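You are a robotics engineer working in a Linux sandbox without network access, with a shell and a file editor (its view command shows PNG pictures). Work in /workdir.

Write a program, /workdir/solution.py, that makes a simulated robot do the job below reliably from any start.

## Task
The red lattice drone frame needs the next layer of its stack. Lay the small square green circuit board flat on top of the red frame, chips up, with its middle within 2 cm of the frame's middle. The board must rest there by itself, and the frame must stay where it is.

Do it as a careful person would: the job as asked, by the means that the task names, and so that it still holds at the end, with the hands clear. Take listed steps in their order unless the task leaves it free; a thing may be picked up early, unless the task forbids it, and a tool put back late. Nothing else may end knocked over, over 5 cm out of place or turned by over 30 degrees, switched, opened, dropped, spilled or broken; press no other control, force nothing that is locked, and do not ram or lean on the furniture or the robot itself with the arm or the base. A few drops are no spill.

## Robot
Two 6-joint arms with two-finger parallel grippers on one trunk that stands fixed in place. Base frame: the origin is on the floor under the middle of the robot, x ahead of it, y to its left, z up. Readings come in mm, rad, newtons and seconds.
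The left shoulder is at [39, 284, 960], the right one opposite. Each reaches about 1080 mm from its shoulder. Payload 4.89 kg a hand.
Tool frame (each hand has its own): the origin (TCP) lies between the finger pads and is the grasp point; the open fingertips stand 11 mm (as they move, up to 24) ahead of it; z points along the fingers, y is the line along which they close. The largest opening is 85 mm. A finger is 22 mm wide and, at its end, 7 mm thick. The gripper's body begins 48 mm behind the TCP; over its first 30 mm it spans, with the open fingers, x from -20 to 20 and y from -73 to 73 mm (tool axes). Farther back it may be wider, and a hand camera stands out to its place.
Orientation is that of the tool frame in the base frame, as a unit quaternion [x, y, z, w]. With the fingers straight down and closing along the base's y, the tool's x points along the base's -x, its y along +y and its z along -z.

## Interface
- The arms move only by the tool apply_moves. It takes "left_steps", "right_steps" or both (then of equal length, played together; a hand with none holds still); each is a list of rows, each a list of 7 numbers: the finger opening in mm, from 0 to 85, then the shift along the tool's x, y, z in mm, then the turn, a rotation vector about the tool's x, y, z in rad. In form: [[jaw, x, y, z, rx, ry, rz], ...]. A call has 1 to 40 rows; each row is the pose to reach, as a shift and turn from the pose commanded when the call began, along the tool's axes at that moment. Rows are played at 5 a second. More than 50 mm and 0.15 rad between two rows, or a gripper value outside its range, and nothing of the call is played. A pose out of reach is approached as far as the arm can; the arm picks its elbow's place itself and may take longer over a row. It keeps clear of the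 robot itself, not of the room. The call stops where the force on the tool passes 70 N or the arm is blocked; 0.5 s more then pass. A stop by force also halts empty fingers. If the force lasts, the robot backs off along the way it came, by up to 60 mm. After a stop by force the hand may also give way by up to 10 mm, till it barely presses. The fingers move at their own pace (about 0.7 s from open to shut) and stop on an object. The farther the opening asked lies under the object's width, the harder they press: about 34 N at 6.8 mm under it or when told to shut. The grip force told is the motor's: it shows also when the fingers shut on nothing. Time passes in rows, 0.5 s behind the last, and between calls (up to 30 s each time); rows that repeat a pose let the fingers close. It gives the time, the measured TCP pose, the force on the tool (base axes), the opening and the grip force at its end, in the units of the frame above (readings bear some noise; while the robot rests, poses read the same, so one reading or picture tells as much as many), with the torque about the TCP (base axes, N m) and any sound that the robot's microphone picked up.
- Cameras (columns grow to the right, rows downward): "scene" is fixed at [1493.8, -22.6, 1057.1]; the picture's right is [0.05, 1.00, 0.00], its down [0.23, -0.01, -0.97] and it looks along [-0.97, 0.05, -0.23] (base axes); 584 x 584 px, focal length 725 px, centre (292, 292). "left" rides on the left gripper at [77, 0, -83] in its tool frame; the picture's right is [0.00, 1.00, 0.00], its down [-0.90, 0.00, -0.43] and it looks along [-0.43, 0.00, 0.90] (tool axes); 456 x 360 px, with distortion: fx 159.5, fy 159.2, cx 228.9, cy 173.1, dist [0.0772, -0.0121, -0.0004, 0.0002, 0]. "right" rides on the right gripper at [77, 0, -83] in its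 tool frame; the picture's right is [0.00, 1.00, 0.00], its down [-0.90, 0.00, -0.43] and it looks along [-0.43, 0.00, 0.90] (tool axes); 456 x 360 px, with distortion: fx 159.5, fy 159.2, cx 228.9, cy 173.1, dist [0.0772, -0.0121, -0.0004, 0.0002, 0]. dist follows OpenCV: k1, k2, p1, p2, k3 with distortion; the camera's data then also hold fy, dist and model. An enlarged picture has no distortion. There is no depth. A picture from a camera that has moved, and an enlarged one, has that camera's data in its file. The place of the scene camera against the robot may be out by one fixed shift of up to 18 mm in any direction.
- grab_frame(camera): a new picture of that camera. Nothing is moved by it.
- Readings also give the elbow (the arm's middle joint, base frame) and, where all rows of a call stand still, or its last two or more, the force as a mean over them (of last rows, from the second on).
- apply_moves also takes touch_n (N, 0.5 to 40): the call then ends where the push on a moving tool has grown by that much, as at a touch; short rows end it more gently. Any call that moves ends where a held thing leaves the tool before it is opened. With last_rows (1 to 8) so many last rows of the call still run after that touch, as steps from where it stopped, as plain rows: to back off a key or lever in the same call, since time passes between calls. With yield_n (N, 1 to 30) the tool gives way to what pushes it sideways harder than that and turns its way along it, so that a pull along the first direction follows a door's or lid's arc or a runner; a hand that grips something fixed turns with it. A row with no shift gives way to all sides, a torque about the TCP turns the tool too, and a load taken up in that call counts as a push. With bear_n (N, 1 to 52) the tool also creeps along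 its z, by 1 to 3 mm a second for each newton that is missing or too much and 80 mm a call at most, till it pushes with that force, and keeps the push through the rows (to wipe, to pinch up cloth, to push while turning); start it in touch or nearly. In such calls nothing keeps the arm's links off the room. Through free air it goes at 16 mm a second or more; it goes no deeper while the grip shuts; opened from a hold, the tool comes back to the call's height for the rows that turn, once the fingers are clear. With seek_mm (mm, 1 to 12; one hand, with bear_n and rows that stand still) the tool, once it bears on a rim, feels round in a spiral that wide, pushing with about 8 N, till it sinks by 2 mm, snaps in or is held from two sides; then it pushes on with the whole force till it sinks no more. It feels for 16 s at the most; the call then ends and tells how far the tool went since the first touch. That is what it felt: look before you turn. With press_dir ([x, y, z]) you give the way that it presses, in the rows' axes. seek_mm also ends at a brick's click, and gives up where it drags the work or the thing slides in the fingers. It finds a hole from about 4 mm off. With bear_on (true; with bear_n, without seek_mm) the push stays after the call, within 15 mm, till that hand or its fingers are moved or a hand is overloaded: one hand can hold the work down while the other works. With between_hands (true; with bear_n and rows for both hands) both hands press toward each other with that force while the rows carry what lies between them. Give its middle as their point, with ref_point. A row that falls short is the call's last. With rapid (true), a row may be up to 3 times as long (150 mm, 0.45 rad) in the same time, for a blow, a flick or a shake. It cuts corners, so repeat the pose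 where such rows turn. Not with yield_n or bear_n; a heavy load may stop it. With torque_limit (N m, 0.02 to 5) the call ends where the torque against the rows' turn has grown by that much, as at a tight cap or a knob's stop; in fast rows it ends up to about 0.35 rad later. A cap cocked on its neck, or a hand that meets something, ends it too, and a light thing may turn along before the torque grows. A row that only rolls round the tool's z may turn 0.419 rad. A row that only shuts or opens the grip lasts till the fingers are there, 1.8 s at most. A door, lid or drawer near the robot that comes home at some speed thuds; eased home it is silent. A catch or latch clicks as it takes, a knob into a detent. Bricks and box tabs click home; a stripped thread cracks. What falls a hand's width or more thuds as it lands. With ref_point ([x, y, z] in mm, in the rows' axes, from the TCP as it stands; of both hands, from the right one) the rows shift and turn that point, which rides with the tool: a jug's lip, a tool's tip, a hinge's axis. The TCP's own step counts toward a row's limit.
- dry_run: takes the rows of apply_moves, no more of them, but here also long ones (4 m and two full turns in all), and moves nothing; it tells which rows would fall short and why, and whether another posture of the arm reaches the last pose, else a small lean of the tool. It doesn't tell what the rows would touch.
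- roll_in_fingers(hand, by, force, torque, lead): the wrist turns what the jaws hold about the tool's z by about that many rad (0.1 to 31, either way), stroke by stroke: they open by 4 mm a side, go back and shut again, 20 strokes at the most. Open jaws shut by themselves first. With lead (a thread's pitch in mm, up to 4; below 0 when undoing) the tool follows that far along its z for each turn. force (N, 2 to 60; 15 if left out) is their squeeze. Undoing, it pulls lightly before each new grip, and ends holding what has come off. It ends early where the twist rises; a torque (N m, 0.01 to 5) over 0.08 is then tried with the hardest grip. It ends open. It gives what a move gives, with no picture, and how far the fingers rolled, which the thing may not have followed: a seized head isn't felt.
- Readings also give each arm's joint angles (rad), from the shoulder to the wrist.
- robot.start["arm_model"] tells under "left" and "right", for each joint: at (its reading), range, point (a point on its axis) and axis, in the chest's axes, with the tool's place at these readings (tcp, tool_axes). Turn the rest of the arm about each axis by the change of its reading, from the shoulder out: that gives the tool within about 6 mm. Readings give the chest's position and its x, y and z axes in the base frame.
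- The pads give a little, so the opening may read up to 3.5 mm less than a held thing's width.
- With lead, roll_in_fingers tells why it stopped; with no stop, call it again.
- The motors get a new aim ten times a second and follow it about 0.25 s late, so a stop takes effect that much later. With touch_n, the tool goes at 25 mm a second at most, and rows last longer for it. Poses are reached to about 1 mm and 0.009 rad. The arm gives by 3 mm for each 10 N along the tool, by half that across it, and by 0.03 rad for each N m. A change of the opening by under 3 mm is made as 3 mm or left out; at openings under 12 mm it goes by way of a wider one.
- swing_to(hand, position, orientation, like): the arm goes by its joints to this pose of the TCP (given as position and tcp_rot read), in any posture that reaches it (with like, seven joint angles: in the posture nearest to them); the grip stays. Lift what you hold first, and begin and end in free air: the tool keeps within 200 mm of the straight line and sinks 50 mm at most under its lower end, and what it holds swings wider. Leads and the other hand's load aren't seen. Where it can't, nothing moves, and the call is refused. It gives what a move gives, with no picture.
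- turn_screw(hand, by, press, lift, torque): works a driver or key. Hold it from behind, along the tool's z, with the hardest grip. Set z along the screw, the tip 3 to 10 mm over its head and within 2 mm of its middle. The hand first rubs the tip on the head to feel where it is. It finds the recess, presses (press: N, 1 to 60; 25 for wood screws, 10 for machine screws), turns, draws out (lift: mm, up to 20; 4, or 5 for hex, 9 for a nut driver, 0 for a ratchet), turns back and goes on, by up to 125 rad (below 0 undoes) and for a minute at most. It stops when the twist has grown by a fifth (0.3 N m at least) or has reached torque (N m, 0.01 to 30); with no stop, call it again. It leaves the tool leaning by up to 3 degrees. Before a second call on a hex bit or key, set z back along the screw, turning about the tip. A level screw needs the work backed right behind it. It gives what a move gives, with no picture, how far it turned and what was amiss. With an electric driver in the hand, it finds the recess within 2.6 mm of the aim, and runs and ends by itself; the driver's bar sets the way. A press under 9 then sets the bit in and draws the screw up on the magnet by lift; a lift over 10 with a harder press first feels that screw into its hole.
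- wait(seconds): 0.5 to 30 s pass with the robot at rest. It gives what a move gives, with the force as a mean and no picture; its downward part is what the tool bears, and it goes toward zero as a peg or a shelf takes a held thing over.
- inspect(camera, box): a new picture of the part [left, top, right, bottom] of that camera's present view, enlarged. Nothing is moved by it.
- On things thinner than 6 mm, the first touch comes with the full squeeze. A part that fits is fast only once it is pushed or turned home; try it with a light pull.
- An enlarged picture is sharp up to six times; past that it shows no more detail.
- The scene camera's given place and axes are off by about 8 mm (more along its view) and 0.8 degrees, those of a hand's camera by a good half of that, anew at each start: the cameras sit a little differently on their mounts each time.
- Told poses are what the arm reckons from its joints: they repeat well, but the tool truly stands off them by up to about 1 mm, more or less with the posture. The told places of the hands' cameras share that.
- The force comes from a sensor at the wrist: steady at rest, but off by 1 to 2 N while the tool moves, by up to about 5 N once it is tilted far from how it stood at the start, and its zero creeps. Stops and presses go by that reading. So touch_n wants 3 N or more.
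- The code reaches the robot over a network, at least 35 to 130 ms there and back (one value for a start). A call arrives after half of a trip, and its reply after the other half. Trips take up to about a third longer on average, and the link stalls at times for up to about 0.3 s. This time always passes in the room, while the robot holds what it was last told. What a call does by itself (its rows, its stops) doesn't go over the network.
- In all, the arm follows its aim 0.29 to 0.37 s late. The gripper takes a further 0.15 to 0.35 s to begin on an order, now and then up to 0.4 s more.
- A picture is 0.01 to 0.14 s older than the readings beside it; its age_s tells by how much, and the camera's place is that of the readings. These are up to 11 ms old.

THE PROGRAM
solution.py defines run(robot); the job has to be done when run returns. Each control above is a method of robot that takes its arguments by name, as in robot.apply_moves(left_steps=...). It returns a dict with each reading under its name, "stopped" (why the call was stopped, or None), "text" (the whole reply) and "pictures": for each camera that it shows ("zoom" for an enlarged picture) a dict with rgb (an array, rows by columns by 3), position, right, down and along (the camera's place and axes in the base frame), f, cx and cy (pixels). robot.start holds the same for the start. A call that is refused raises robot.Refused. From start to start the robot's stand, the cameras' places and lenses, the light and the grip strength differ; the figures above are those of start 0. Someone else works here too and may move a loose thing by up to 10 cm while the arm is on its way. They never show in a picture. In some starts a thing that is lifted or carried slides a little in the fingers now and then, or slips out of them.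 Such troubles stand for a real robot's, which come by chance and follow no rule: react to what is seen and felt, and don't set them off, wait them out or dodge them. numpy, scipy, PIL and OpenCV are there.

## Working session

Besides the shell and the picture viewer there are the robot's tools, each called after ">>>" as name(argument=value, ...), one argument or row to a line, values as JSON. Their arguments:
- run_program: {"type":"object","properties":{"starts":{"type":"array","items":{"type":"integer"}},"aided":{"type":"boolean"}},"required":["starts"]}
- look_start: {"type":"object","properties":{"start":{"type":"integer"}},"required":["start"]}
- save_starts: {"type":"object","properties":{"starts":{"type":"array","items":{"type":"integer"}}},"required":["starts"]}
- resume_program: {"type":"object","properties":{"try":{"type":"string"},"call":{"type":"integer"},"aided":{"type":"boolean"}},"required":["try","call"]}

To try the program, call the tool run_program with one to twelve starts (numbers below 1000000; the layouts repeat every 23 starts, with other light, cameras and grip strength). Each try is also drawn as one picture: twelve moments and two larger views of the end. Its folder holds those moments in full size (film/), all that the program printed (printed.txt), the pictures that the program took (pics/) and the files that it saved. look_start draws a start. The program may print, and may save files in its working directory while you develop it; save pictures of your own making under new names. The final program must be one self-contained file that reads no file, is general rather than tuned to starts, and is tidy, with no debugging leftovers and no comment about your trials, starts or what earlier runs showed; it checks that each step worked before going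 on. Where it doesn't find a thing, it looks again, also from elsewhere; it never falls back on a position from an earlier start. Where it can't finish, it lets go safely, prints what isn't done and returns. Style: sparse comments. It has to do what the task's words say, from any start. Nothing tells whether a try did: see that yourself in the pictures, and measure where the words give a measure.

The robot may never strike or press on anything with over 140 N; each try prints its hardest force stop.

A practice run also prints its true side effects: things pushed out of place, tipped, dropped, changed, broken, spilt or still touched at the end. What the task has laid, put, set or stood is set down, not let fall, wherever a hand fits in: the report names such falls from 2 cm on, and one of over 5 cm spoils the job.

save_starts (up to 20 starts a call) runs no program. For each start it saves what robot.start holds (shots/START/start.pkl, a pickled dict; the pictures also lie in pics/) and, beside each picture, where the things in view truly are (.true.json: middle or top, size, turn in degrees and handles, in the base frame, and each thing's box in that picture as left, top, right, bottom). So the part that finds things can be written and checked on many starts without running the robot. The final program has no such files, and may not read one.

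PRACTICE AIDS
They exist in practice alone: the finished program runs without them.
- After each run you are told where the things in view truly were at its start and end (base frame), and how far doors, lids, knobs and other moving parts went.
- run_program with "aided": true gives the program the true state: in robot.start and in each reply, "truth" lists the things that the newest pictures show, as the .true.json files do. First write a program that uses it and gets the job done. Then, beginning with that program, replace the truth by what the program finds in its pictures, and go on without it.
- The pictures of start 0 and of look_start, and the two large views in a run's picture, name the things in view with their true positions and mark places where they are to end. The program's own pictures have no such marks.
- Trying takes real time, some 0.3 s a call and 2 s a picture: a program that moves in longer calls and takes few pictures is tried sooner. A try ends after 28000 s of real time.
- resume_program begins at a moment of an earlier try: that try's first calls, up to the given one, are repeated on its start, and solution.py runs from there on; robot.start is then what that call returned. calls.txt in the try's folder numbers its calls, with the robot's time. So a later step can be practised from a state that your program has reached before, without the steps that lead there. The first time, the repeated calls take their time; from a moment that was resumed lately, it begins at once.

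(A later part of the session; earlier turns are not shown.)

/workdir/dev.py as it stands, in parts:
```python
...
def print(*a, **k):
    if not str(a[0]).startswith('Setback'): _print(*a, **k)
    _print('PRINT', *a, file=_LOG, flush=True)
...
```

View /workdir/runs/022_start113/film.png

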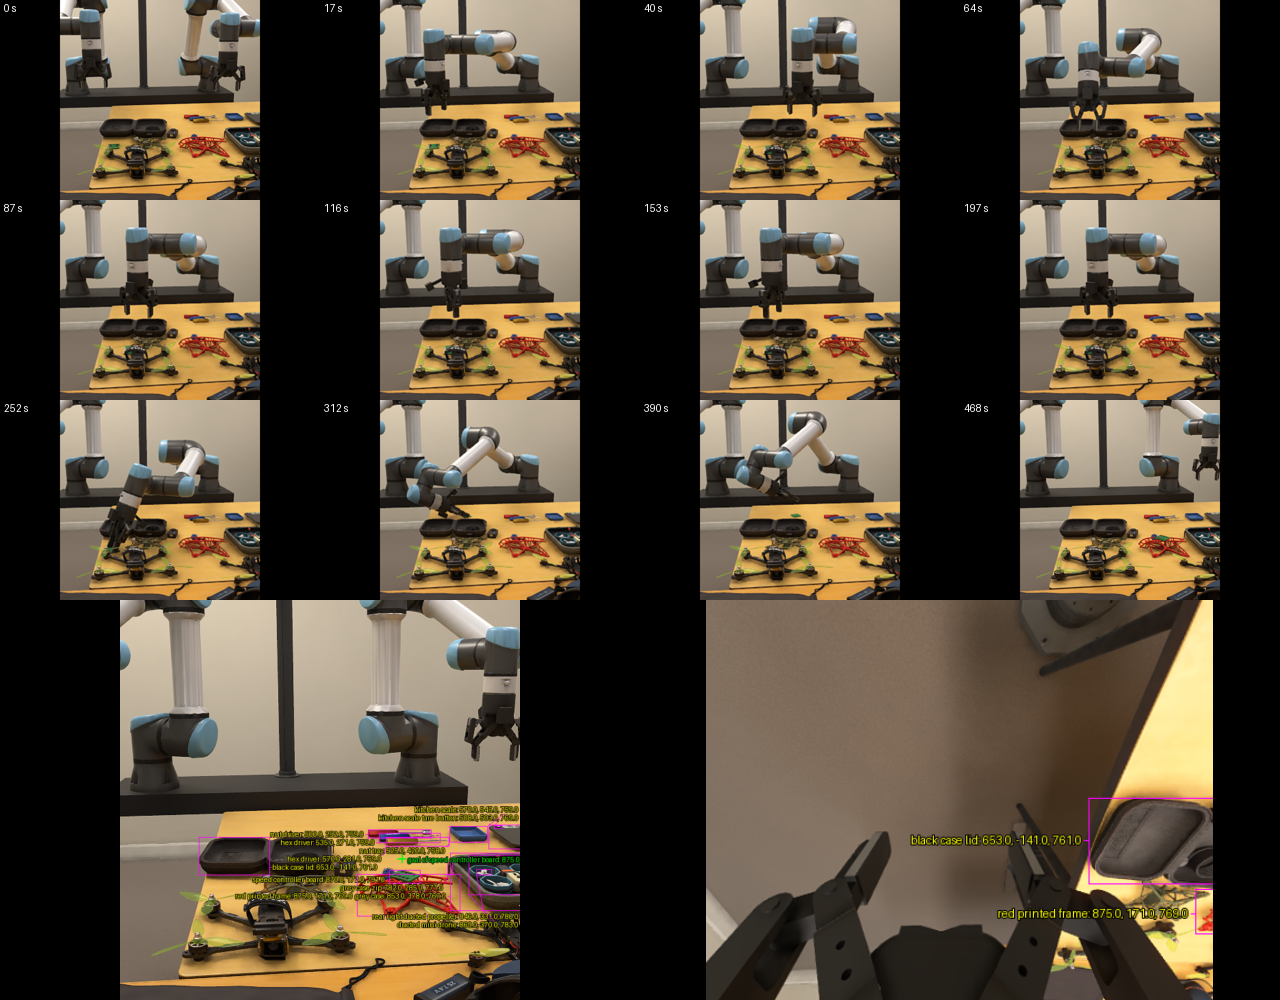

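View /workdir/runs/022_start120/film.png

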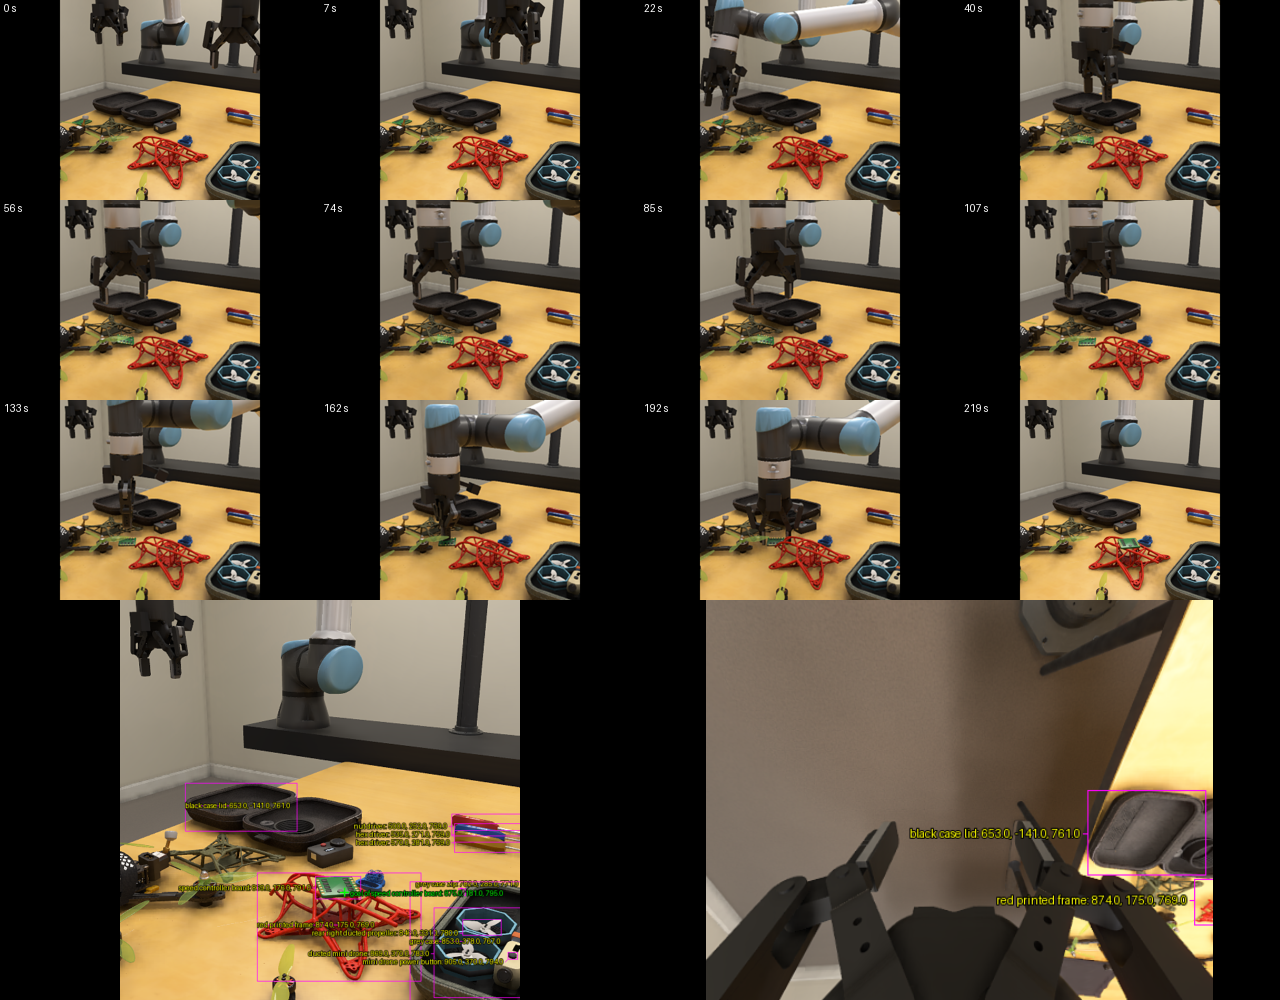

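```bash
cd /workdir && cat main.py
```

```text
def bare_bench(view):
    """Where the picture shows smooth wood and nothing on it."""
    r, g, b = view.channels()
    bright = np.percentile(r, 97)
    hue = (g > b - 8) & (r - g < 0.38 * r) & ((r - g > 0.2 * (r - b)) | (r > 238))
    wood = hue & (r > np.where(r - b > 0.48 * r, 0.42, 0.75) * bright)
    edges = np.max([ndimage.gaussian_gradient_magnitude(c, 1.0) for c in (r, g, b)], axis=0)
    return (wood & (edges < 0.035 * r)).astype(np.float32)


class Surroundings:
    """The space round the board, in cells; a cell is solid until a picture shows the bench or the board through it."""
    RADIUS = 120.0
    CELL = np.array([2.0, 2.0, 4.0])

    def __init__(self, board, bench):
        self.board, self.bench = board, bench
        self.corner = np.r_[board.p[:2] - self.RADIUS, bench + 2]
        shape = (np.array([2 * self.RADIUS, 2 * self.RADIUS, CLUTTER_HEIGHT]) / self.CELL).astype(int)
        self.solid = np.ones(shape, bool)
        self.covered = self.solid.copy()

    def carve(self, view):
        green = ndimage.binary_fill_holes(ndimage.binary_closing(green_mask(view), iterations=2))
        board = ndimage.binary_dilation(green, iterations=8) * board_outline(view, self.board)
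        cells = self.corner + np.stack(np.indices(self.solid.shape), axis=-1) * self.CELL
        self.solid &= view.sample(np.maximum(bare_bench(view), board), cells) < 0.5
        self.covered = np.logical_or.accumulate(self.solid[..., ::-1], axis=2)[..., ::-1]

    def lookup(self, cells, points):
        index = np.moveaxis((points - self.corner) / self.CELL, -1, 0)
        below_top = points[..., 2] < self.bench + CLUTTER_HEIGHT
        return ndimage.map_coordinates(cells, index, order=0, mode="nearest") & below_top

    def in_the_way(self, points):
        """The share of these points that can't be reached from above."""
        return self.lookup(self.covered, points).mean(-1)

    def struck(self, points):
        """The share of these points that lie in something low."""
        return self.lookup(self.solid[..., :3].any(2, keepdims=True), points).mean(-1)

    def way_out(self, grasp):
        """The small level shift that takes the gripped board away from what may hang over its rim."""
        shifts = np.array([(x, y, 0.0) for x, y in product(range(-12, 13, 6), repeat=2)])
        rim = self.board.apply(np.vstack([RIM * [1.15, 1.15, 2], RIM * [1.35, 1.35, 2]]))
        fingers = grasp.apply(finger_space(BOARD_SIDE))
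        risk = self.in_the_way(rim + shifts[:, None]) + self.in_the_way(fingers + shifts[:, None])
        return shifts[(120 * risk + np.linalg.norm(shifts, axis=1)).argmin()]


class Setback(Exception):
    """A step did not work; the job goes on from what is seen next."""


def fingertips(opening):
    """How far the fingertips stand ahead of the TCP at this opening."""
    return np.interp(opening, [0, 30, 42, 50, 60, 70, 85], [24.1, 23.7, 22.8, 21.4, 19.1, 16.4, 11.1])


def finger_ends(opening):
    """Corners of the end faces of both fingers, in the tool frame."""
    return np.array([(x, side * (opening / 2 + y), fingertips(opening))
                     for side in (-1, 1) for x in (-11, 11) for y in (0, 7)])


def finger_space(opening):
    """Points that fill the ends of both fingers, with a small margin, in the tool frame."""
    return np.array([(x, side * (opening / 2 + y * thickness), fingertips(opening) - back)
                     for side in (-1, 1) for x in np.linspace(-12, 12, 9) for y in np.linspace(0, 1, 4)
                     for back, thickness in ((0, 8.5), (20, 13))])


def pointing_down(heading):
    """Tool axes with the fingers down and the hand camera looking along this heading."""
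    return about_z(heading) @ np.diag([-1.0, 1.0, -1.0])


def heading_of(pose):
    return Pose(pose.p, pose.R @ pointing_down(0)).yaw


def lean_of(pose):
    """The rotation vector that swings the fingers from straight down to where they point."""
    return Rot.from_matrix(pose.R @ pointing_down(heading_of(pose)).T).as_rotvec()


def descent(pose):
    """The way down that keeps the fingers beside what lies between them."""
    return unit(pose.R[2, 1] * pose.R[:, 1] - UP)


def edge_grasp(board, quarter, lean, slide, follow_slope):
    """Tool pose with the closed fingertips level with the underside of two opposite edges of the board."""
    along, across, normal = (board.R @ about_z(quarter * np.pi / 2)).T
    closing = across if follow_slope else unit(np.cross(UP, along))
    down = unit(closing[2] * closing - UP)
    R = np.column_stack([np.cross(closing, down), closing, down]) @ about_y(lean)
    corner = [-9 * np.clip(normal @ R[:, 0] / 0.35, -1, 1), 0, fingertips(BOARD_SIDE)]
    return Pose(board.p + slide * along + BOARD_SIDE / 2 * abs(normal @ closing) * down - R @ corner, R)


class Hand:
    def __init__(self, job, side):
        self.job, self.robot, self.side = job, job.robot, side
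        start = self.robot.start
        model = start["arm_model"][side]
        points, axes = np.array(model["point"], float), np.array(model["axis"], float)
        self.base = np.array(start["chest position"], float) + points[0] @ np.array(start["chest axes"], float)
        across = np.eye(3) - np.outer(axes[1], axes[1])
        self.length = sum(np.linalg.norm(across @ (points[b] - points[a])) for a, b in ((1, 3), (3, 4)))
        self.offset = (points[5] - points[0]) @ axes[1]
        self.tool = (model["tcp"] - points[5]) @ model["tool_axes"][2]
        self.wrist = np.linalg.norm(np.cross(model["tcp"] - points[5], model["tool_axes"][2]))
        view = View(start["pictures"][side])
        self.mount = self.pose.inv() @ Pose(view.origin, view.axes)
        self.camera_shift = np.zeros(3)
        self.calibrated = False
        self.jaw = 85.0
        self.parked = False
        self.grip = None

    @property
    def pose(self):
        last = self.job.last
        return Pose(np.array(last[self.side + "_position"], float),
                    Rot.from_quat(last[self.side + "_tcp_rot"]).as_matrix())

    @property
    def width(self):
        return self.job.last[self.side + "_grip_width"]

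    @property
    def opening(self):
        """How wide the fingers go round the board: wider while the camera's place is in doubt."""
        return OPENING if self.calibrated else OPENING + 14

    @property
    def doubt(self):
        """How far the heights that the camera tells may be out."""
        return 2.5 if self.calibrated else 20.0

    def heading_to(self, point):
        return np.arctan2(point[1] - self.base[1], point[0] - self.base[0])

    def twist(self, pose):
        """How far the tool is rolled from its easiest direction."""
        return wrap(heading_of(pose) - self.heading_to(pose.p))

    def between(self, a, b, share):
        """A pose on the straight way from a to b: the fingers swing the short way, the wrist rolls within its range."""
        turn = self.twist(b) + self.heading_to(b.p) - self.twist(a) - self.heading_to(a.p)
        lean = Rot.from_rotvec(lean_of(a) + share * (lean_of(b) - lean_of(a))).as_matrix()
        return Pose(a.p + share * (b.p - a.p), lean @ pointing_down(heading_of(a) + share * turn))

    def reaches(self, pose):
        """Whether the arm gets to this pose with its elbow still bent and its wrist well above the fingers."""
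        wrist = pose.p - self.tool * pose.R[:, 2] - self.base
        out = np.sqrt(max(wrist[0] ** 2 + wrist[1] ** 2 - self.offset ** 2, 0))
        fingers = about_z(np.arctan2(self.offset, out) - np.arctan2(wrist[1], wrist[0])) @ pose.R[:, 2]
        pitch = np.arctan2(fingers[0], -fingers[2])
        span = np.hypot(out - self.wrist * np.cos(pitch), wrist[2] - self.wrist * np.sin(pitch))
        rise = -self.tool * pose.R[2, 2] - self.wrist * np.sin(pitch)
        return 0.3 * self.length < span < 0.99 * self.length and rise > 100 and abs(self.twist(pose)) < 2.6

    def works_at(self, pose):
        """Whether the hand can come down to this pose with its body and camera clear of low clutter."""
        upright = -pose.R[2, 2] > np.cos(np.radians(40)) and -pose.R[2, 0] < np.sin(np.radians(27))
        above = pose.shifted((self.job.travel_height() - pose.p[2]) * UP)
        return upright and self.reaches(pose) and self.reaches(above)

    def step_to(self, goal):
        way = self.pose.inv() @ goal
        return np.r_[way.p, Rot.from_matrix(way.R).as_rotvec()]

    def rows(self, poses):
        return [[self.jaw, *self.step_to(pose).tolist()] for pose in poses]

    def can_follow(self, poses):
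        return "short" not in self.robot.dry_run(**{self.side + "_steps": self.rows(poses)})["text"]

    def play(self, goal, shares, jaw=None, **options):
        """Go the given shares of the straight way to goal; tells whether the call was stopped."""
        self.jaw = self.jaw if jaw is None else float(jaw)
        self.parked = False
        rows = self.rows(self.between(self.pose, goal, share) for share in shares)
        self.job.last = self.robot.apply_moves(**{self.side + "_steps": rows}, **options)
        log("play", self.side, goal.p, self.pose.p, self.width, self.job.last[self.side + "_force"], len(rows), self.job.last["time_s"], (self.job.last["stopped"] or "")[:70])
        if self.grip is not None and self.width < BOARD_SIDE - 4.5:
            self.grip = None
            self.job.board_place = np.r_[self.pose.p[:2], self.job.bench]
            raise Setback("the board left the fingers")
        return self.job.last["stopped"] is not None

    def move(self, goal, jaw=None, speed=220.0):
        step = self.step_to(goal)
        seconds = max(np.linalg.norm(step[:3]) / speed, np.linalg.norm(step[3:]) / 0.65)
        t = np.linspace(0, 1, int(np.clip(np.ceil(5 * 1.6 * seconds), 2, 38)) + 1)[1:]
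        if self.play(goal, [*(0.5 - 0.5 * np.cos(np.pi * t)), 1.0], jaw) or not alike(self.pose, goal, 8, 0.08):
            raise Setback(f"the {self.side} hand did not get to its place")

    def route(self, goal, height):
        """Poses that lead to goal, with the sideways part at or above this height."""
        start, end = (pose.shifted(max(height - pose.p[2], 0) * UP) for pose in (self.pose, goal))
        middle = self.between(start, end, 0.5)
        halfway = [middle] * int(abs(wrap(heading_of(middle) - heading_of(start))) > 1.1)
        return [start] * int(self.pose.p[2] < height - 2) + halfway + [end] + [goal] * int(goal.p[2] < height - 2)

    def travel(self, goal, height, jaw=None, speed=220.0):
        for pose in self.route(goal, height):
            self.move(pose, jaw if self.pose.p[2] > height - 4 else None, speed)

    def feel(self, way):
        """Go slowly this way until something is touched; tells whether it was."""
        rows = int(np.clip(np.linalg.norm(way) / 2.5, 2, 40))
        return self.play(self.pose.shifted(way), np.linspace(0, 1, rows + 1)[1:], touch_n=4.0)

    def set_jaw(self, jaw, shift=(0, 0, 0)):
        self.play(self.pose.shifted(shift), [0.5, 1, 1, 1, 1, 1], jaw)

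    def let_go(self):
        self.job.board_place = (self.pose @ self.grip).p
        self.grip = None
        self.set_jaw(OPENING + 2)

    def corrected(self, pic):
        view = View(pic)
        view.origin = view.origin + self.pose.R @ self.camera_shift
        return view

    def view(self):
        return self.corrected(self.robot.grab_frame(camera=self.side)["pictures"][self.side])

    def zoom(self, point, radius):
        """An enlarged picture of what lies within radius of point."""
        view = View(self.robot.start["pictures"][self.side])
        camera = self.pose @ self.mount.shifted(self.camera_shift)
        view.origin, view.axes = camera.p, camera.R
        half = np.clip(radius * view.f / max(view.depth(point), 50.0), 20, view.size.min() / 2)
        centre = np.clip(view.project(point), half, view.size - half)
        box = [int(v) for v in np.r_[centre - half, centre + half]]
        return self.corrected(self.robot.inspect(camera=self.side, box=box)["pictures"]["zoom"])

    def viewpoint(self, point, height, turn):
        """A pose at this height, within reach, from which the camera looks at point."""
        heading = self.heading_to(point)
        back = 0.48 * (height + 83 - point[2]) - 77
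        pose = Pose(np.r_[point[:2], height] - about_z(heading + turn)[:, 0] * back, pointing_down(heading + turn))
        for _ in range(25):
            if self.reaches(pose):
                return pose
            pose = pose.shifted(-10 * about_z(heading)[:, 0])
        return None

    def track_board(self, expected):
        """The board's pose if it lies near the expected one, which stands where it shows but can't be measured."""
        view = self.zoom(expected.p, 48)
        found = fit_board(view, expected.p)
        log("track", expected.p, found and (found[0].p, np.degrees([found[0].yaw, found[0].tilt]), found[1:]))
        if found is not None:
            board = max((found[0] @ Pose(np.zeros(3), about_z(k * np.pi / 2)) for k in range(4)),
                        key=lambda pose: np.trace(pose.R.T @ expected.R))
            if np.linalg.norm(board.p - expected.p) < 30:
                return Pose(board.p, expected.R) if alike(board, expected, 30, np.radians(4)) else board
        elif view.sample(green_mask(view).astype(np.float32), expected.apply(BOARD_FACE)).mean() > 0.3:
            return expected
        raise Setback("the board is not where it should be")

    def check_grip(self):
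        """Measure how the board lies in the fingers."""
        self.grip = self.pose.inv() @ self.track_board(self.pose @ self.grip)

    def hang(self, R):
        """How far the lowest part of the fingers and their load is below the TCP with these tool axes."""
        return -(np.vstack([finger_ends(BOARD_SIDE), self.grip.apply(BOARD_CORNERS)]) @ R[2]).min()


class Job:
    ROUNDS = 40
    PATIENCE = 10
    CLEAN = 0.025
    TIGHT = 0.08
    CARRY = 49.0
    LEVEL = np.radians(6.5)
    TURN_LEANS = np.radians([62, 42])

    def __init__(self, robot):
        self.robot, self.last = robot, robot.start
        self.hands = [Hand(self, side) for side in ("left", "right")]
        self.high = max(hand.pose.p[2] for hand in self.hands)
        self.surveys = []
        self.bench = None
        self.frame = None
        self.board_place = None
        self.failed_grasps = []
        self.failed_spots = []
        self.setbacks = 0
        self.drags = 0

    def nearest_hand(self, point):
        return min(self.hands, key=lambda hand: flat_distance(hand.base, point))

    def travel_height(self):
        return self.high if self.bench is None else self.bench + 100

    def park(self, hand):
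        if not hand.parked:
            place = np.r_[hand.base[:2] + [450, 60 * np.sign(hand.base[1])], self.high]
            hand.travel(Pose(place, pointing_down(0)), self.travel_height(), jaw=85)
            hand.parked = True

    def bring(self, hand, pose, jaw):
        """Take this empty hand to pose, with the other one out of the way."""
< truncated lines 316-452 >
...ed = max(around.bench - pose.apply(finger_ends(BOARD_SIDE))[:, 2].min() - 2, 0)
            doubts = 0.1 * self.failures_near(pose) + 0.05 * buried
            effort = 6 * abs(lean) + abs(slide) / 8 + 4 * abs(pose.R[2, 1]) + 12 * abs(board.R[:, 2] @ pose.R[:, 1])
            for hand in self.hands:
                if hand.works_at(pose):
                    risk = around.in_the_way(pose.apply(fingers[hand])) + doubts
                    detour = self.seat_pose(hand, pose.inv() @ board) is None
                    change = (hand is not viewer) * (5 if viewer.calibrated > hand.calibrated else 3)
                    options.append((40 * risk + effort + 0.4 * abs(hand.twist(pose)) + 4 * detour + change,
                                    hand, pose, risk))
        if not options:
            raise Setback("the board is out of reach")
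        _, hand, pose, risk = min(options, key=lambda option: option[0])
        log("grasp", hand.side, _, f"{risk:.3f}", pose.p, np.degrees(Rot.from_matrix(pose.R @ np.diag([-1, 1, -1])).as_euler("ZYX")))
        return hand, pose, risk

    def best_drag(self, board, around):
        """Where to press on the board and how to slide it so that fingers fit round it, and how obstructed that is."""
        flat = Pose(np.r_[board.p[:2], around.bench], about_z(board.yaw))
        shifts = np.array([(x, y, 0.0) for x, y in product(range(-72, 73, 6), repeat=2) if 15 < np.hypot(x, y) < 75])
        ways = np.linspace(0, 1, 16)[:, None, None] * shifts[:, None, None]
        scrape = around.struck(flat.apply(RIM * 1.05) + ways).max(1)
        grasps = [edge_grasp(flat, quarter, 0, 0, True).apply(finger_space(OPENING + 4)) for quarter in (0, 1)]
        arrival = np.min([around.in_the_way(grasp + shifts[:, None]) for grasp in grasps], axis=0)
        tip = np.array([(r * np.cos(a), r * np.sin(a), 2.0) for r in (6, 14) for a in np.arange(12) * np.pi / 6])
        presses = board.apply([(x, y, BOARD_THICK) for x, y in product((0, -8, 8), repeat=2)])
        risk = np.array([around.in_the_way(press + tip + ways).max(1) / 2 for press in presses]) + scrape / 2 + arrival
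        effort = (np.linalg.norm(shifts, axis=1) + np.linalg.norm(presses - board.p, axis=1)[:, None]
                  + 10 * (presses[:, 2:] - board.p[2]))
        i, j = np.unravel_index((1500 * risk + effort).argmin(), risk.shape)
        log("drag plan", presses[i] - board.p, shifts[j], f"{risk[i, j]:.3f} {scrape[j]:.3f} {arrival[j]:.3f}")
        return presses[i], shifts[j], risk[i, j]

    def drag_clear(self, viewer, board, around, grasp_risk):
        """Slide the board out of a tight place under the shut fingertips; tells whether that seemed the safer way."""
        lies_low = board.tilt < np.radians(30) and board.apply(BOARD_CORNERS)[:, 2].min() < around.bench + 4
        if not lies_low or (grasp_risk < self.TIGHT and not self.failed_grasps):
            return False
        press, shift, risk = self.best_drag(board, around)
        if risk + 0.04 * self.drags + self.CLEAN > grasp_risk + 0.03 * len(self.failed_grasps):
            return False
        press = press + (self.bench - around.bench) * UP
        for hand, lean in product(sorted(self.hands, key=lambda hand: hand is not viewer), (0, -12, -24)):
            R = pointing_down(hand.heading_to(press)) @ about_y(np.radians(lean))
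            start = Pose(press - R @ [11 * (lean < 0), 0, fingertips(0)], R)
            if hand.works_at(start) and hand.works_at(start.shifted(shift)):
                log("nudge", hand.side, start.p, shift, lean)
                self.drags += 1
                self.bring(hand, start.shifted(CLUTTER_HEIGHT * UP), 0)
                doubt = viewer.doubt + 5
                if not hand.feel(start.p - doubt * UP - hand.pose.p) or hand.pose.p[2] > start.p[2] + doubt:
                    raise Setback("the fingertips did not come down on the board")
                rows = int(np.linalg.norm(shift) / 4)
                hand.play(hand.pose.shifted(shift), [0, 0, *np.linspace(0, 1, rows), 1],
                          bear_n=4.0, press_dir=(-hand.pose.R[2]).tolist())
                self.board_place = board.p + shift
                self.failed_grasps.clear()
                return True
        return False

    def pick(self, hand, board, grasp, way_out=(0, 0, 0)):
        """Take the board by two edges, going down by touch, and check that it comes along."""
        doubt = hand.doubt
        growth = (fingertips(BOARD_SIDE) - fingertips(hand.opening)) * grasp.R[:, 2]
        down = descent(grasp)
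        lowest = grasp.apply(finger_ends(BOARD_SIDE))[:, 2].min()
        above = growth - max(doubt + 15, (lowest - self.bench - CLUTTER_HEIGHT) / down[2]) * down
        self.failed_grasps.append(grasp)
        self.bring(hand, grasp.shifted(above - 5 * down), hand.opening)
        for _ in range(4):
            seen = hand.track_board(board)
            if not alike(seen, board, 25, np.radians(10)):
                raise Setback("the board is not lying as it was seen")
            grasp, board = grasp.shifted(seen.p - board.p), board.shifted(seen.p - board.p)
            if np.linalg.norm(np.cross(grasp.p + above - hand.pose.p, down)) < 1.2:
                break
            hand.move(grasp.shifted(above))

        self.failed_grasps[-1] = grasp
        on_bench = self.on_bench(hand, board)
        if on_bench and hand.calibrated:
            grasp = grasp.shifted((self.bench - board.p[2]) * UP)
        deeper = doubt + 3 if on_bench or board.tilt > np.radians(35) else doubt / 2
        touched = hand.feel(grasp.p + growth + deeper * down - hand.pose.p)
        log("depth", (hand.pose.p - growth - grasp.p) @ down, touched)
        if (grasp.p + growth - hand.pose.p) @ down > doubt:
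            raise Setback("a finger met something beside the board")
        hand.set_jaw(BOARD_SIDE - 7, 0.5 * on_bench * down - growth)
        if abs(hand.width - BOARD_SIDE) > 3.5:
            raise Setback("the fingers did not close on the board's edges")
        held = hand.track_board(board)
        if touched and on_bench and not hand.calibrated:
            held = self.calibrate(hand, Pose(np.r_[held.p[:2], board.p[2]], held.R))
        hand.grip = hand.pose.inv() @ held
        if on_bench and any(way_out):
            hand.move(hand.pose.shifted(way_out - 1.5 * down), speed=40)
        hand.move(hand.pose.shifted(-12 * down), speed=80)
        hand.check_grip()
        self.failed_grasps.clear()
        self.setbacks = self.drags = 0

    def calibrate(self, hand, board):
        """Correct the camera's place from a board that lies on the bench, held by fingers that touch it."""
        self.bench = hand.pose.apply(finger_ends(BOARD_SIDE))[:, 2].min()
        closing = hand.pose.R[:, 1]
        shift = (self.bench - board.p[2]) * UP + (hand.pose.p - board.p) @ closing * closing
        hand.camera_shift, hand.calibrated = hand.pose.R.T @ shift, True
        log("calibrated", self.bench, hand.camera_shift)
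        return board.shifted(shift)

    def carry(self, hand, goal):
        """Bring the board over goal, just above the things on the bench."""
        height = self.bench + self.CARRY + max(hand.hang(hand.pose.R), hand.hang(goal.R))
        hand.travel(goal.shifted(max(height - goal.p[2], 0) * UP), height, speed=160)

    def set_down(self, hand, goal, doubt):
        """Lower the board until it is borne at about goal, and let go."""
        early = hand.hang(goal.R) - (goal.p[2] - goal.apply(hand.grip.apply(BOARD_CORNERS))[:, 2].min())
        if hand.pose.p[2] > goal.p[2] + early + doubt + 12:
            hand.move(goal.shifted((early + doubt + 4) * UP), speed=120)
        touched = hand.feel(goal.p - doubt * UP - hand.pose.p)
        log("set down", hand.pose.p - goal.p, early, touched)
        if not touched or hand.pose.p[2] > goal.p[2] + early + doubt:
            raise Setback("the board did not come to rest at the height expected")
        hand.let_go()

    def lay(self, hand):
        """Bring the board over the rails, line it up by sight and set it down; tells whether this grip allows it."""
        for attempt in range(8):
            goal = self.seat_pose(hand, hand.grip)
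            protrusion = -hand.grip.inv().apply(finger_ends(BOARD_SIDE))[:, 2].min()
            log("lay", protrusion, goal and goal.p)
            if goal is None or protrusion > 8:
                return False
            if attempt and alike(hand.pose, Pose(np.r_[goal.p[:2], hand.pose.p[2]], goal.R), 2, 0.06):
                self.set_down(hand, goal, 6)
                return True
            self.carry(hand, goal)
            self.track_frame(hand, keep_height=True)
            hand.check_grip()
        raise Setback("the board could not be lined up with the frame")

    def set_aside(self, hand, room_wanted):
        """Put the board on bare bench that both hands reach, as nearly level as the hand can."""
        board = hand.pose @ hand.grip
        places = BENCH_GRID[::2, ::2].reshape(-1, 3) + self.bench * UP
        room = self.room(places)
        cost = np.linalg.norm(places - board.p, axis=1) - 10 * np.minimum(room, room_wanted)
        cost += 0 if self.frame is None else np.linalg.norm(places - self.frame.p, axis=1)
        levelling = Rot.align_vectors([UP], [board.R[:, 2]])[0].as_rotvec()
        for place in places[room > 40][np.argsort(cost[room > 40])]:
            if (any(flat_distance(place, old) < 50 for old in self.failed_spots)
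                    or not all(other.reaches(Pose(place + 130 * UP, pointing_down(0))) for other in self.hands)):
                continue
            for share, turn in product((1, 0.7, 0.4, 0), (0, 0.8, -0.8)):
                R = about_z(turn) @ Rot.from_rotvec(share * levelling).as_matrix() @ board.R
                goal = Pose(place - (BOARD_CORNERS @ R[2]).min() * UP, R) @ hand.grip.inv()
                if hand.works_at(goal):
                    log("aside", place, self.room(place), share, turn)
                    self.failed_spots.append(place)
                    self.carry(hand, goal)
                    self.set_down(hand, goal, hand.doubt + 5)
                    self.failed_spots.pop()
                    return
        raise Setback("no free place on the bench is within reach")

    def upending(self, grasp, board):
        """Tool poses that raise the board from grasp and turn it just past upright."""
        turns = Rot.from_rotvec(np.outer([0, 1 / 3, 2 / 3, 1], -self.TURN_LEANS.sum() * grasp.R[:, 1])).as_matrix()
        return [Pose(board.p + turn @ (grasp.p - board.p) + 25 * UP, turn @ grasp.R) for turn in turns]

    def turn_over(self, hand, board):
        """Take the board from one side, stand it up and let it lie down on its other face; tells if there is room."""
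        if not board.level or self.room(board.p)[0] < 105:
            return False

        def cost(grasp):
            aside = 70 * unit(grasp.R[:, 2] * [1, 1, 0])
            room = self.room([board.p + aside, board.p - aside]).min()
            return abs(hand.twist(grasp)) + 2 * self.failures_near(grasp) - room / 20

        for grasp in sorted((edge_grasp(board, k, self.TURN_LEANS[0], 0, True) for k in range(4)), key=cost):
            poses = [grasp, *self.upending(grasp, board)]
            if all(map(hand.reaches, poses)) and hand.can_follow(hand.route(grasp, self.travel_height()) + poses):
                log("flip", np.degrees(hand.twist(grasp)), self.room(board.p))
                self.pick(hand, board, grasp)
                for pose in self.upending(hand.pose, hand.pose @ hand.grip):
                    hand.move(pose, speed=100)
                self.set_down(hand, hand.pose.shifted((self.bench + hand.hang(hand.pose.R) - hand.pose.p[2]) * UP), 8)
                return True
        self.failed_spots.append(board.p)
        return False

    def seated(self, hand, board):
        """Whether the board lies flat on top of the frame, near its middle."""
        if not board.level or flat_distance(board.p, self.frame.p) > 120 or board.p[2] < self.bench + 15:
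            return False
        self.track_frame(hand, keep_height=False)
        offset = self.frame.inv().apply(board.p)
        log("seated", offset)
        return np.linalg.norm(offset[:2]) < 14 and abs(offset[2] - SEAT[2]) < 8

    def step(self):
        """Take the board one stage further; tells whether it was found lying where it belongs."""
        if self.frame is None:
            self.find_frame()
        viewer, board, chips_up = self.find_board()
        if chips_up and self.seated(viewer, board):
            return True
        self.failed_grasps = [grasp for grasp in self.failed_grasps if flat_distance(grasp.p, board.p) < 35]
        if not chips_up and self.turn_over(viewer, board):
            return False
        for around in self.study(viewer, board):
            hand, grasp, risk = self.best_grasp(viewer, board, around)
            way_out = around.way_out(grasp)
            if risk < self.CLEAN and not any(way_out) and not self.failed_grasps:
                break
        if self.drag_clear(viewer, board, around, risk):
            return False
        if not chips_up and self.room(BENCH_GRID).max() < 130:
            self.survey(hand)
        log("way out", way_out)
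        self.pick(hand, board, grasp, way_out)
        if not (chips_up and self.lay(hand)):
            self.set_aside(hand, 65 if chips_up else 140)
        return False

    def free_hands(self):
        """Put down what is still held and draw low hands up, clear of the bench."""
        for hand in self.hands:
            if hand.grip is not None:
                self.set_aside(hand, 65)
            if hand.pose.p[2] < self.travel_height() - 2 and self.bench is not None:
                if hand.width > hand.jaw + 2:
                    hand.set_jaw(min(hand.width + 8, 85))
                hand.move(hand.pose.shifted(-25 * descent(hand.pose)), speed=100)

    def lower_and_release(self):
        for hand in self.hands:
            if hand.grip is not None:
                hand.feel((self.bench - hand.pose.p[2]) * UP)
                hand.let_go()

    def attempt(self, action, *arguments):
        try:
            return action(*arguments)
        except (Setback, self.robot.Refused) as setback:
            print("Setback:", setback)
            self.setbacks += 1
            return False

    def run(self):
        done = False
        for _ in range(self.ROUNDS):
            done = self.attempt(lambda: self.free_hands() or self.step())
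            if done or self.setbacks >= self.PATIENCE:
                break
        for action in (self.free_hands, self.lower_and_release):
            self.attempt(action)
        for hand in self.hands:
            self.attempt(self.park, hand)
        print("Done: the board lies on top of the frame." if done else "Not done: the board is not on the frame.")


def run(robot):
    Job(robot).run()
```

```bash
cd /workdir && ls runs/022_start113/pics | tail -12; ls runs/022_start113/film; python - <<'E'
import glob,os
from PIL import Image, ImageDraw
tiles=[]
for s in range(112,124):
    z=sorted(glob.glob(f'runs/022_start{s}/pics/*zoom*.png'))
    for p in z[-2:]:
        im=Image.open(p).convert('RGB').resize((260,260))
        ImageDraw.Draw(im).text((4,4),f'{s} {os.path.basename(p)}',fill=(255,255,255))
        tiles.append(im)
W=6
sheet=Image.new('RGB',(260*W,260*((len(tiles)+W-1)//W)))
for i,t in enumerate(tiles): sheet.paste(t,(260*(i%W),260*(i//W)))
sheet.save('ends_022.png')
E
```

```text
312_zoom.json
312_zoom.png
314_zoom.json
314_zoom.png
315_zoom.json
315_zoom.png
322_left.json
322_left.png
323_zoom.json
323_zoom.png
324_zoom.json
324_zoom.png
00_0s.png
01_17s.png
02_40s.png
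03_64s.png
04_87s.png
05_116s.png
06_153s.png
07_197s.png
08_252s.png
09_312s.png
10_390s.png
11_468s.png
```

View /workdir/ends_022.png

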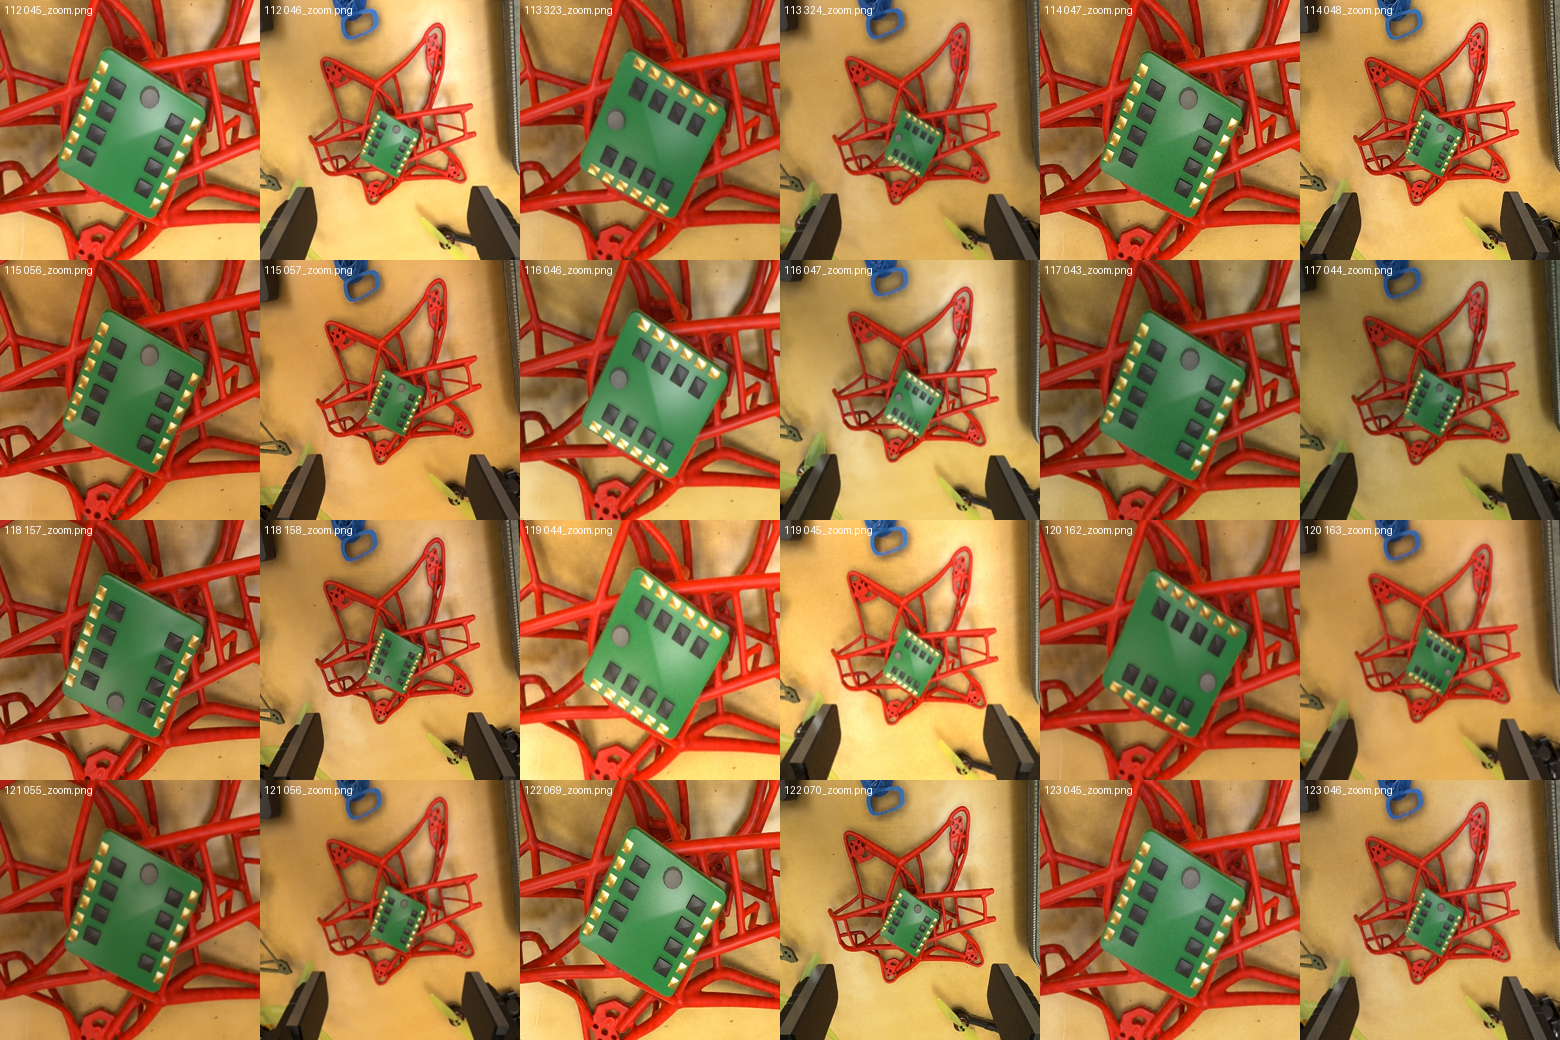

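```bash
cd /workdir && ls runs/022_start113; sed -n 150,284p runs/022_start113/calls.txt | cut -c1-170; python - <<'E'
import glob,os
from PIL import Image, ImageDraw
z=sorted(glob.glob('runs/022_start113/pics/*zoom*.png'))
print(len(z))
z=z[-48:]
tiles=[]
for p in z:
    im=Image.open(p).convert('RGB').resize((195,195))
    ImageDraw.Draw(im).text((4,4),os.path.basename(p),fill=(255,255,255))
    tiles.append(im)
W=8
sheet=Image.new('RGB',(195*W,195*((len(tiles)+W-1)//W)))
for i,t in enumerate(tiles): sheet.paste(t,(195*(i%W),195*(i//W)))
sheet.save('late_113.png')
E
```

```text
calls.txt
film
film.png
pics
printed.txt
solution.py
150 253.6 s apply_moves
151 254.9 s apply_moves
152 254.9 s inspect
153 256.5 s apply_moves
154 262.1 s apply_moves
155 263.6 s apply_moves
156 265.5 s apply_moves
157 267.8 s apply_moves
158 269.3 s apply_moves
159 270.6 s apply_moves
160 273.1 s apply_moves
161 273.2 s grab_frame
162 273.2 s inspect
163 274.1 s dry_run
164 277.8 s apply_moves
165 279.1 s apply_moves
166 279.1 s inspect
167 280.6 s apply_moves
168 280.7 s inspect
169 285.3 s apply_moves
170 288.2 s apply_moves
171 288.3 s inspect
172 289.8 s apply_moves
173 289.8 s inspect
174 291.6 s apply_moves
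175 294.1 s apply_moves
176 296.3 s apply_moves
177 297.8 s apply_moves
178 299.1 s apply_moves
179 301.0 s apply_moves
180 301.0 s grab_frame
181 301.1 s inspect
182 302.1 s dry_run
183 305.8 s apply_moves
184 307.1 s apply_moves
185 307.1 s inspect
186 312.2 s apply_moves
187 314.5 s apply_moves
188 314.5 s inspect
189 316.1 s apply_moves
190 316.1 s inspect
191 317.9 s apply_moves
192 320.4 s apply_moves
193 322.9 s apply_moves
194 325.4 s apply_moves
195 326.7 s apply_moves
196 328.0 s apply_moves
197 329.7 s apply_moves
198 332.8 s apply_moves
199 334.3 s apply_moves
200 335.5 s apply_moves
201 336.9 s apply_moves
202 339.3 s apply_moves
203 340.8 s apply_moves
204 342.4 s apply_moves
205 344.9 s apply_moves
206 346.2 s apply_moves
207 347.5 s apply_moves
208 353.8 s apply_moves
209 353.9 s grab_frame
210 353.9 s inspect
211 354.3 s inspect
212 356.9 s apply_moves
213 358.2 s apply_moves
214 358.3 s inspect
215 359.8 s apply_moves
216 359.8 s inspect
217 364.7 s apply_moves
218 367.2 s apply_moves
219 367.2 s inspect
220 368.8 s apply_moves
221 368.8 s inspect
222 370.5 s apply_moves
223 372.7 s apply_moves
224 374.2 s apply_moves
225 376.1 s apply_moves
226 378.4 s apply_moves
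227 379.7 s apply_moves
228 381.0 s apply_moves
229 384.9 s apply_moves
230 385.0 s grab_frame
231 385.0 s inspect
232 386.1 s dry_run
233 390.0 s apply_moves
234 391.4 s apply_moves
235 391.4 s inspect
236 392.9 s apply_moves
237 392.9 s inspect
238 397.8 s apply_moves
239 400.5 s apply_moves
240 400.5 s inspect
241 402.1 s apply_moves
242 402.1 s inspect
243 403.7 s apply_moves
244 406.2 s apply_moves
245 408.7 s apply_moves
246 411.2 s apply_moves
247 412.5 s apply_moves
248 414.0 s apply_moves
249 416.3 s apply_moves
250 417.6 s apply_moves
251 418.9 s apply_moves
252 422.0 s apply_moves
253 422.1 s grab_frame
254 422.1 s inspect
255 422.3 s inspect
256 427.4 s apply_moves
257 427.4 s inspect
258 427.6 s inspect
259 433.6 s apply_moves
260 435.0 s apply_moves
261 435.0 s inspect
262 436.5 s apply_moves
263 436.5 s inspect
264 441.3 s apply_moves
265 443.6 s apply_moves
266 443.6 s inspect
267 445.1 s apply_moves
268 445.1 s inspect
269 446.6 s apply_moves
270 452.1 s apply_moves
271 452.2 s inspect
272 452.5 s inspect
273 454.0 s apply_moves
274 454.0 s inspect
275 454.3 s inspect
276 456.2 s apply_moves
277 458.6 s apply_moves
278 459.9 s apply_moves
279 461.2 s apply_moves
280 463.3 s apply_moves
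281 463.3 s grab_frame
282 463.4 s inspect
283 463.6 s inspect
284 468.3 s apply_moves
91
```

View /workdir/late_113.png

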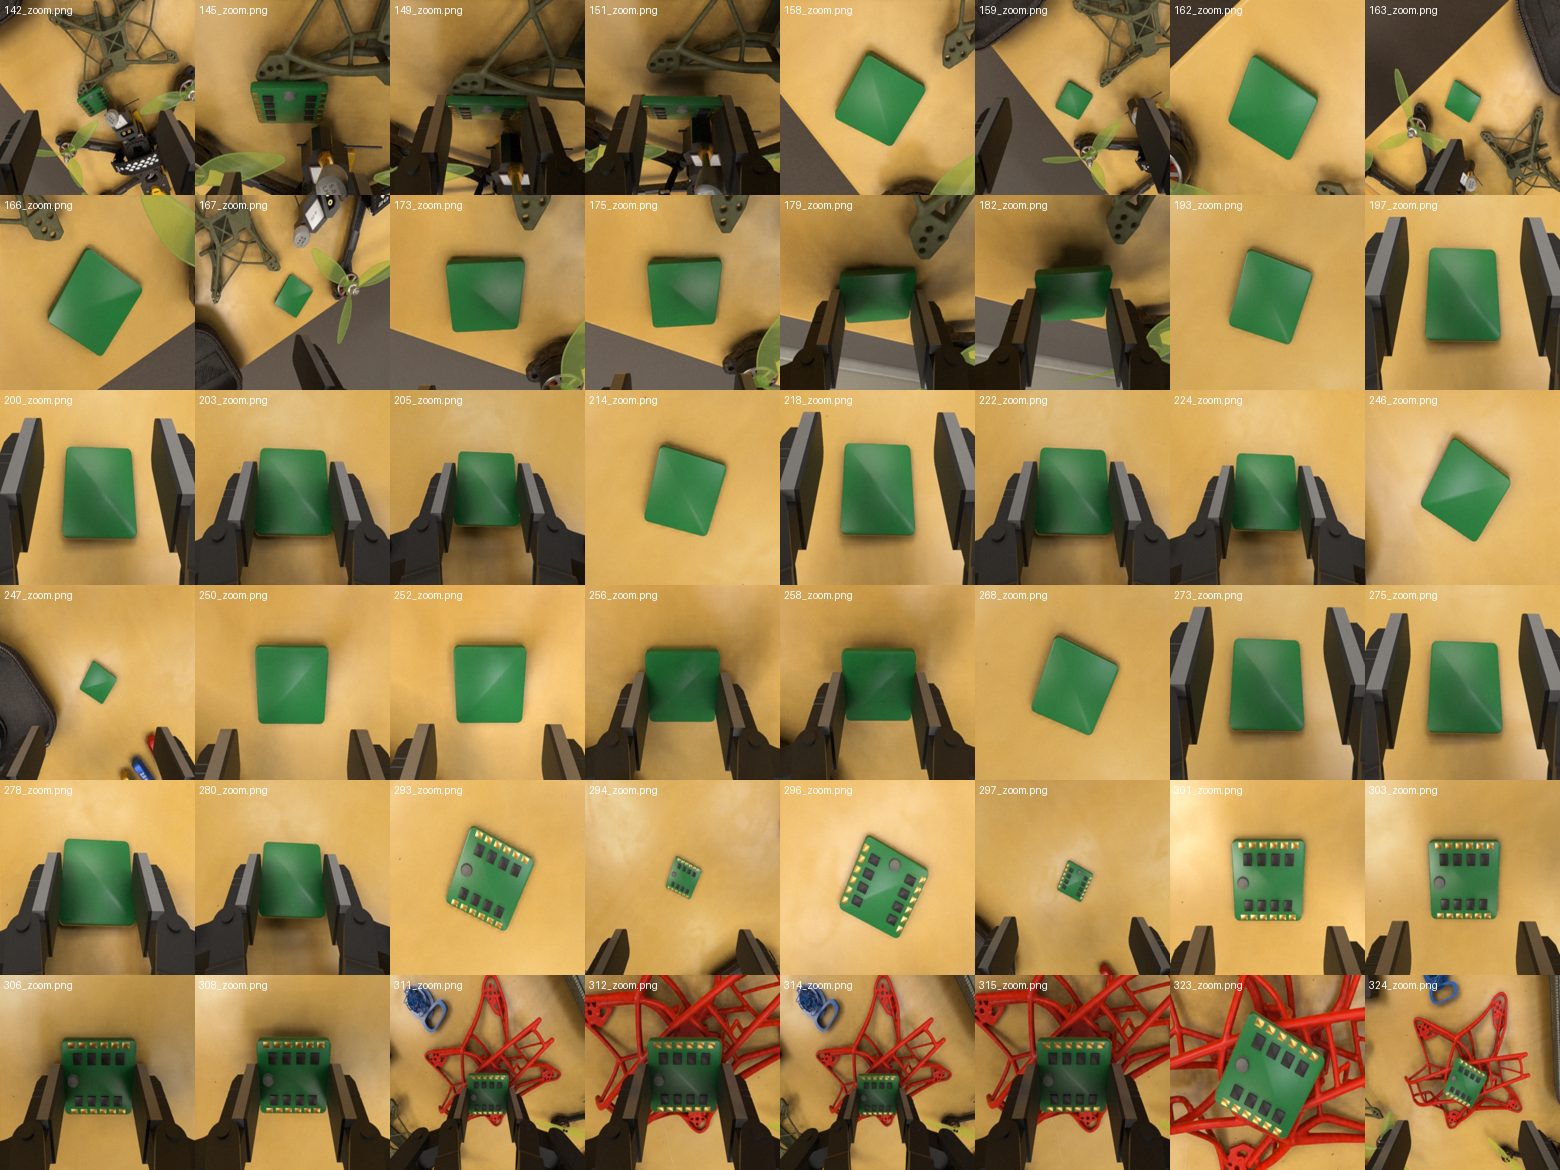

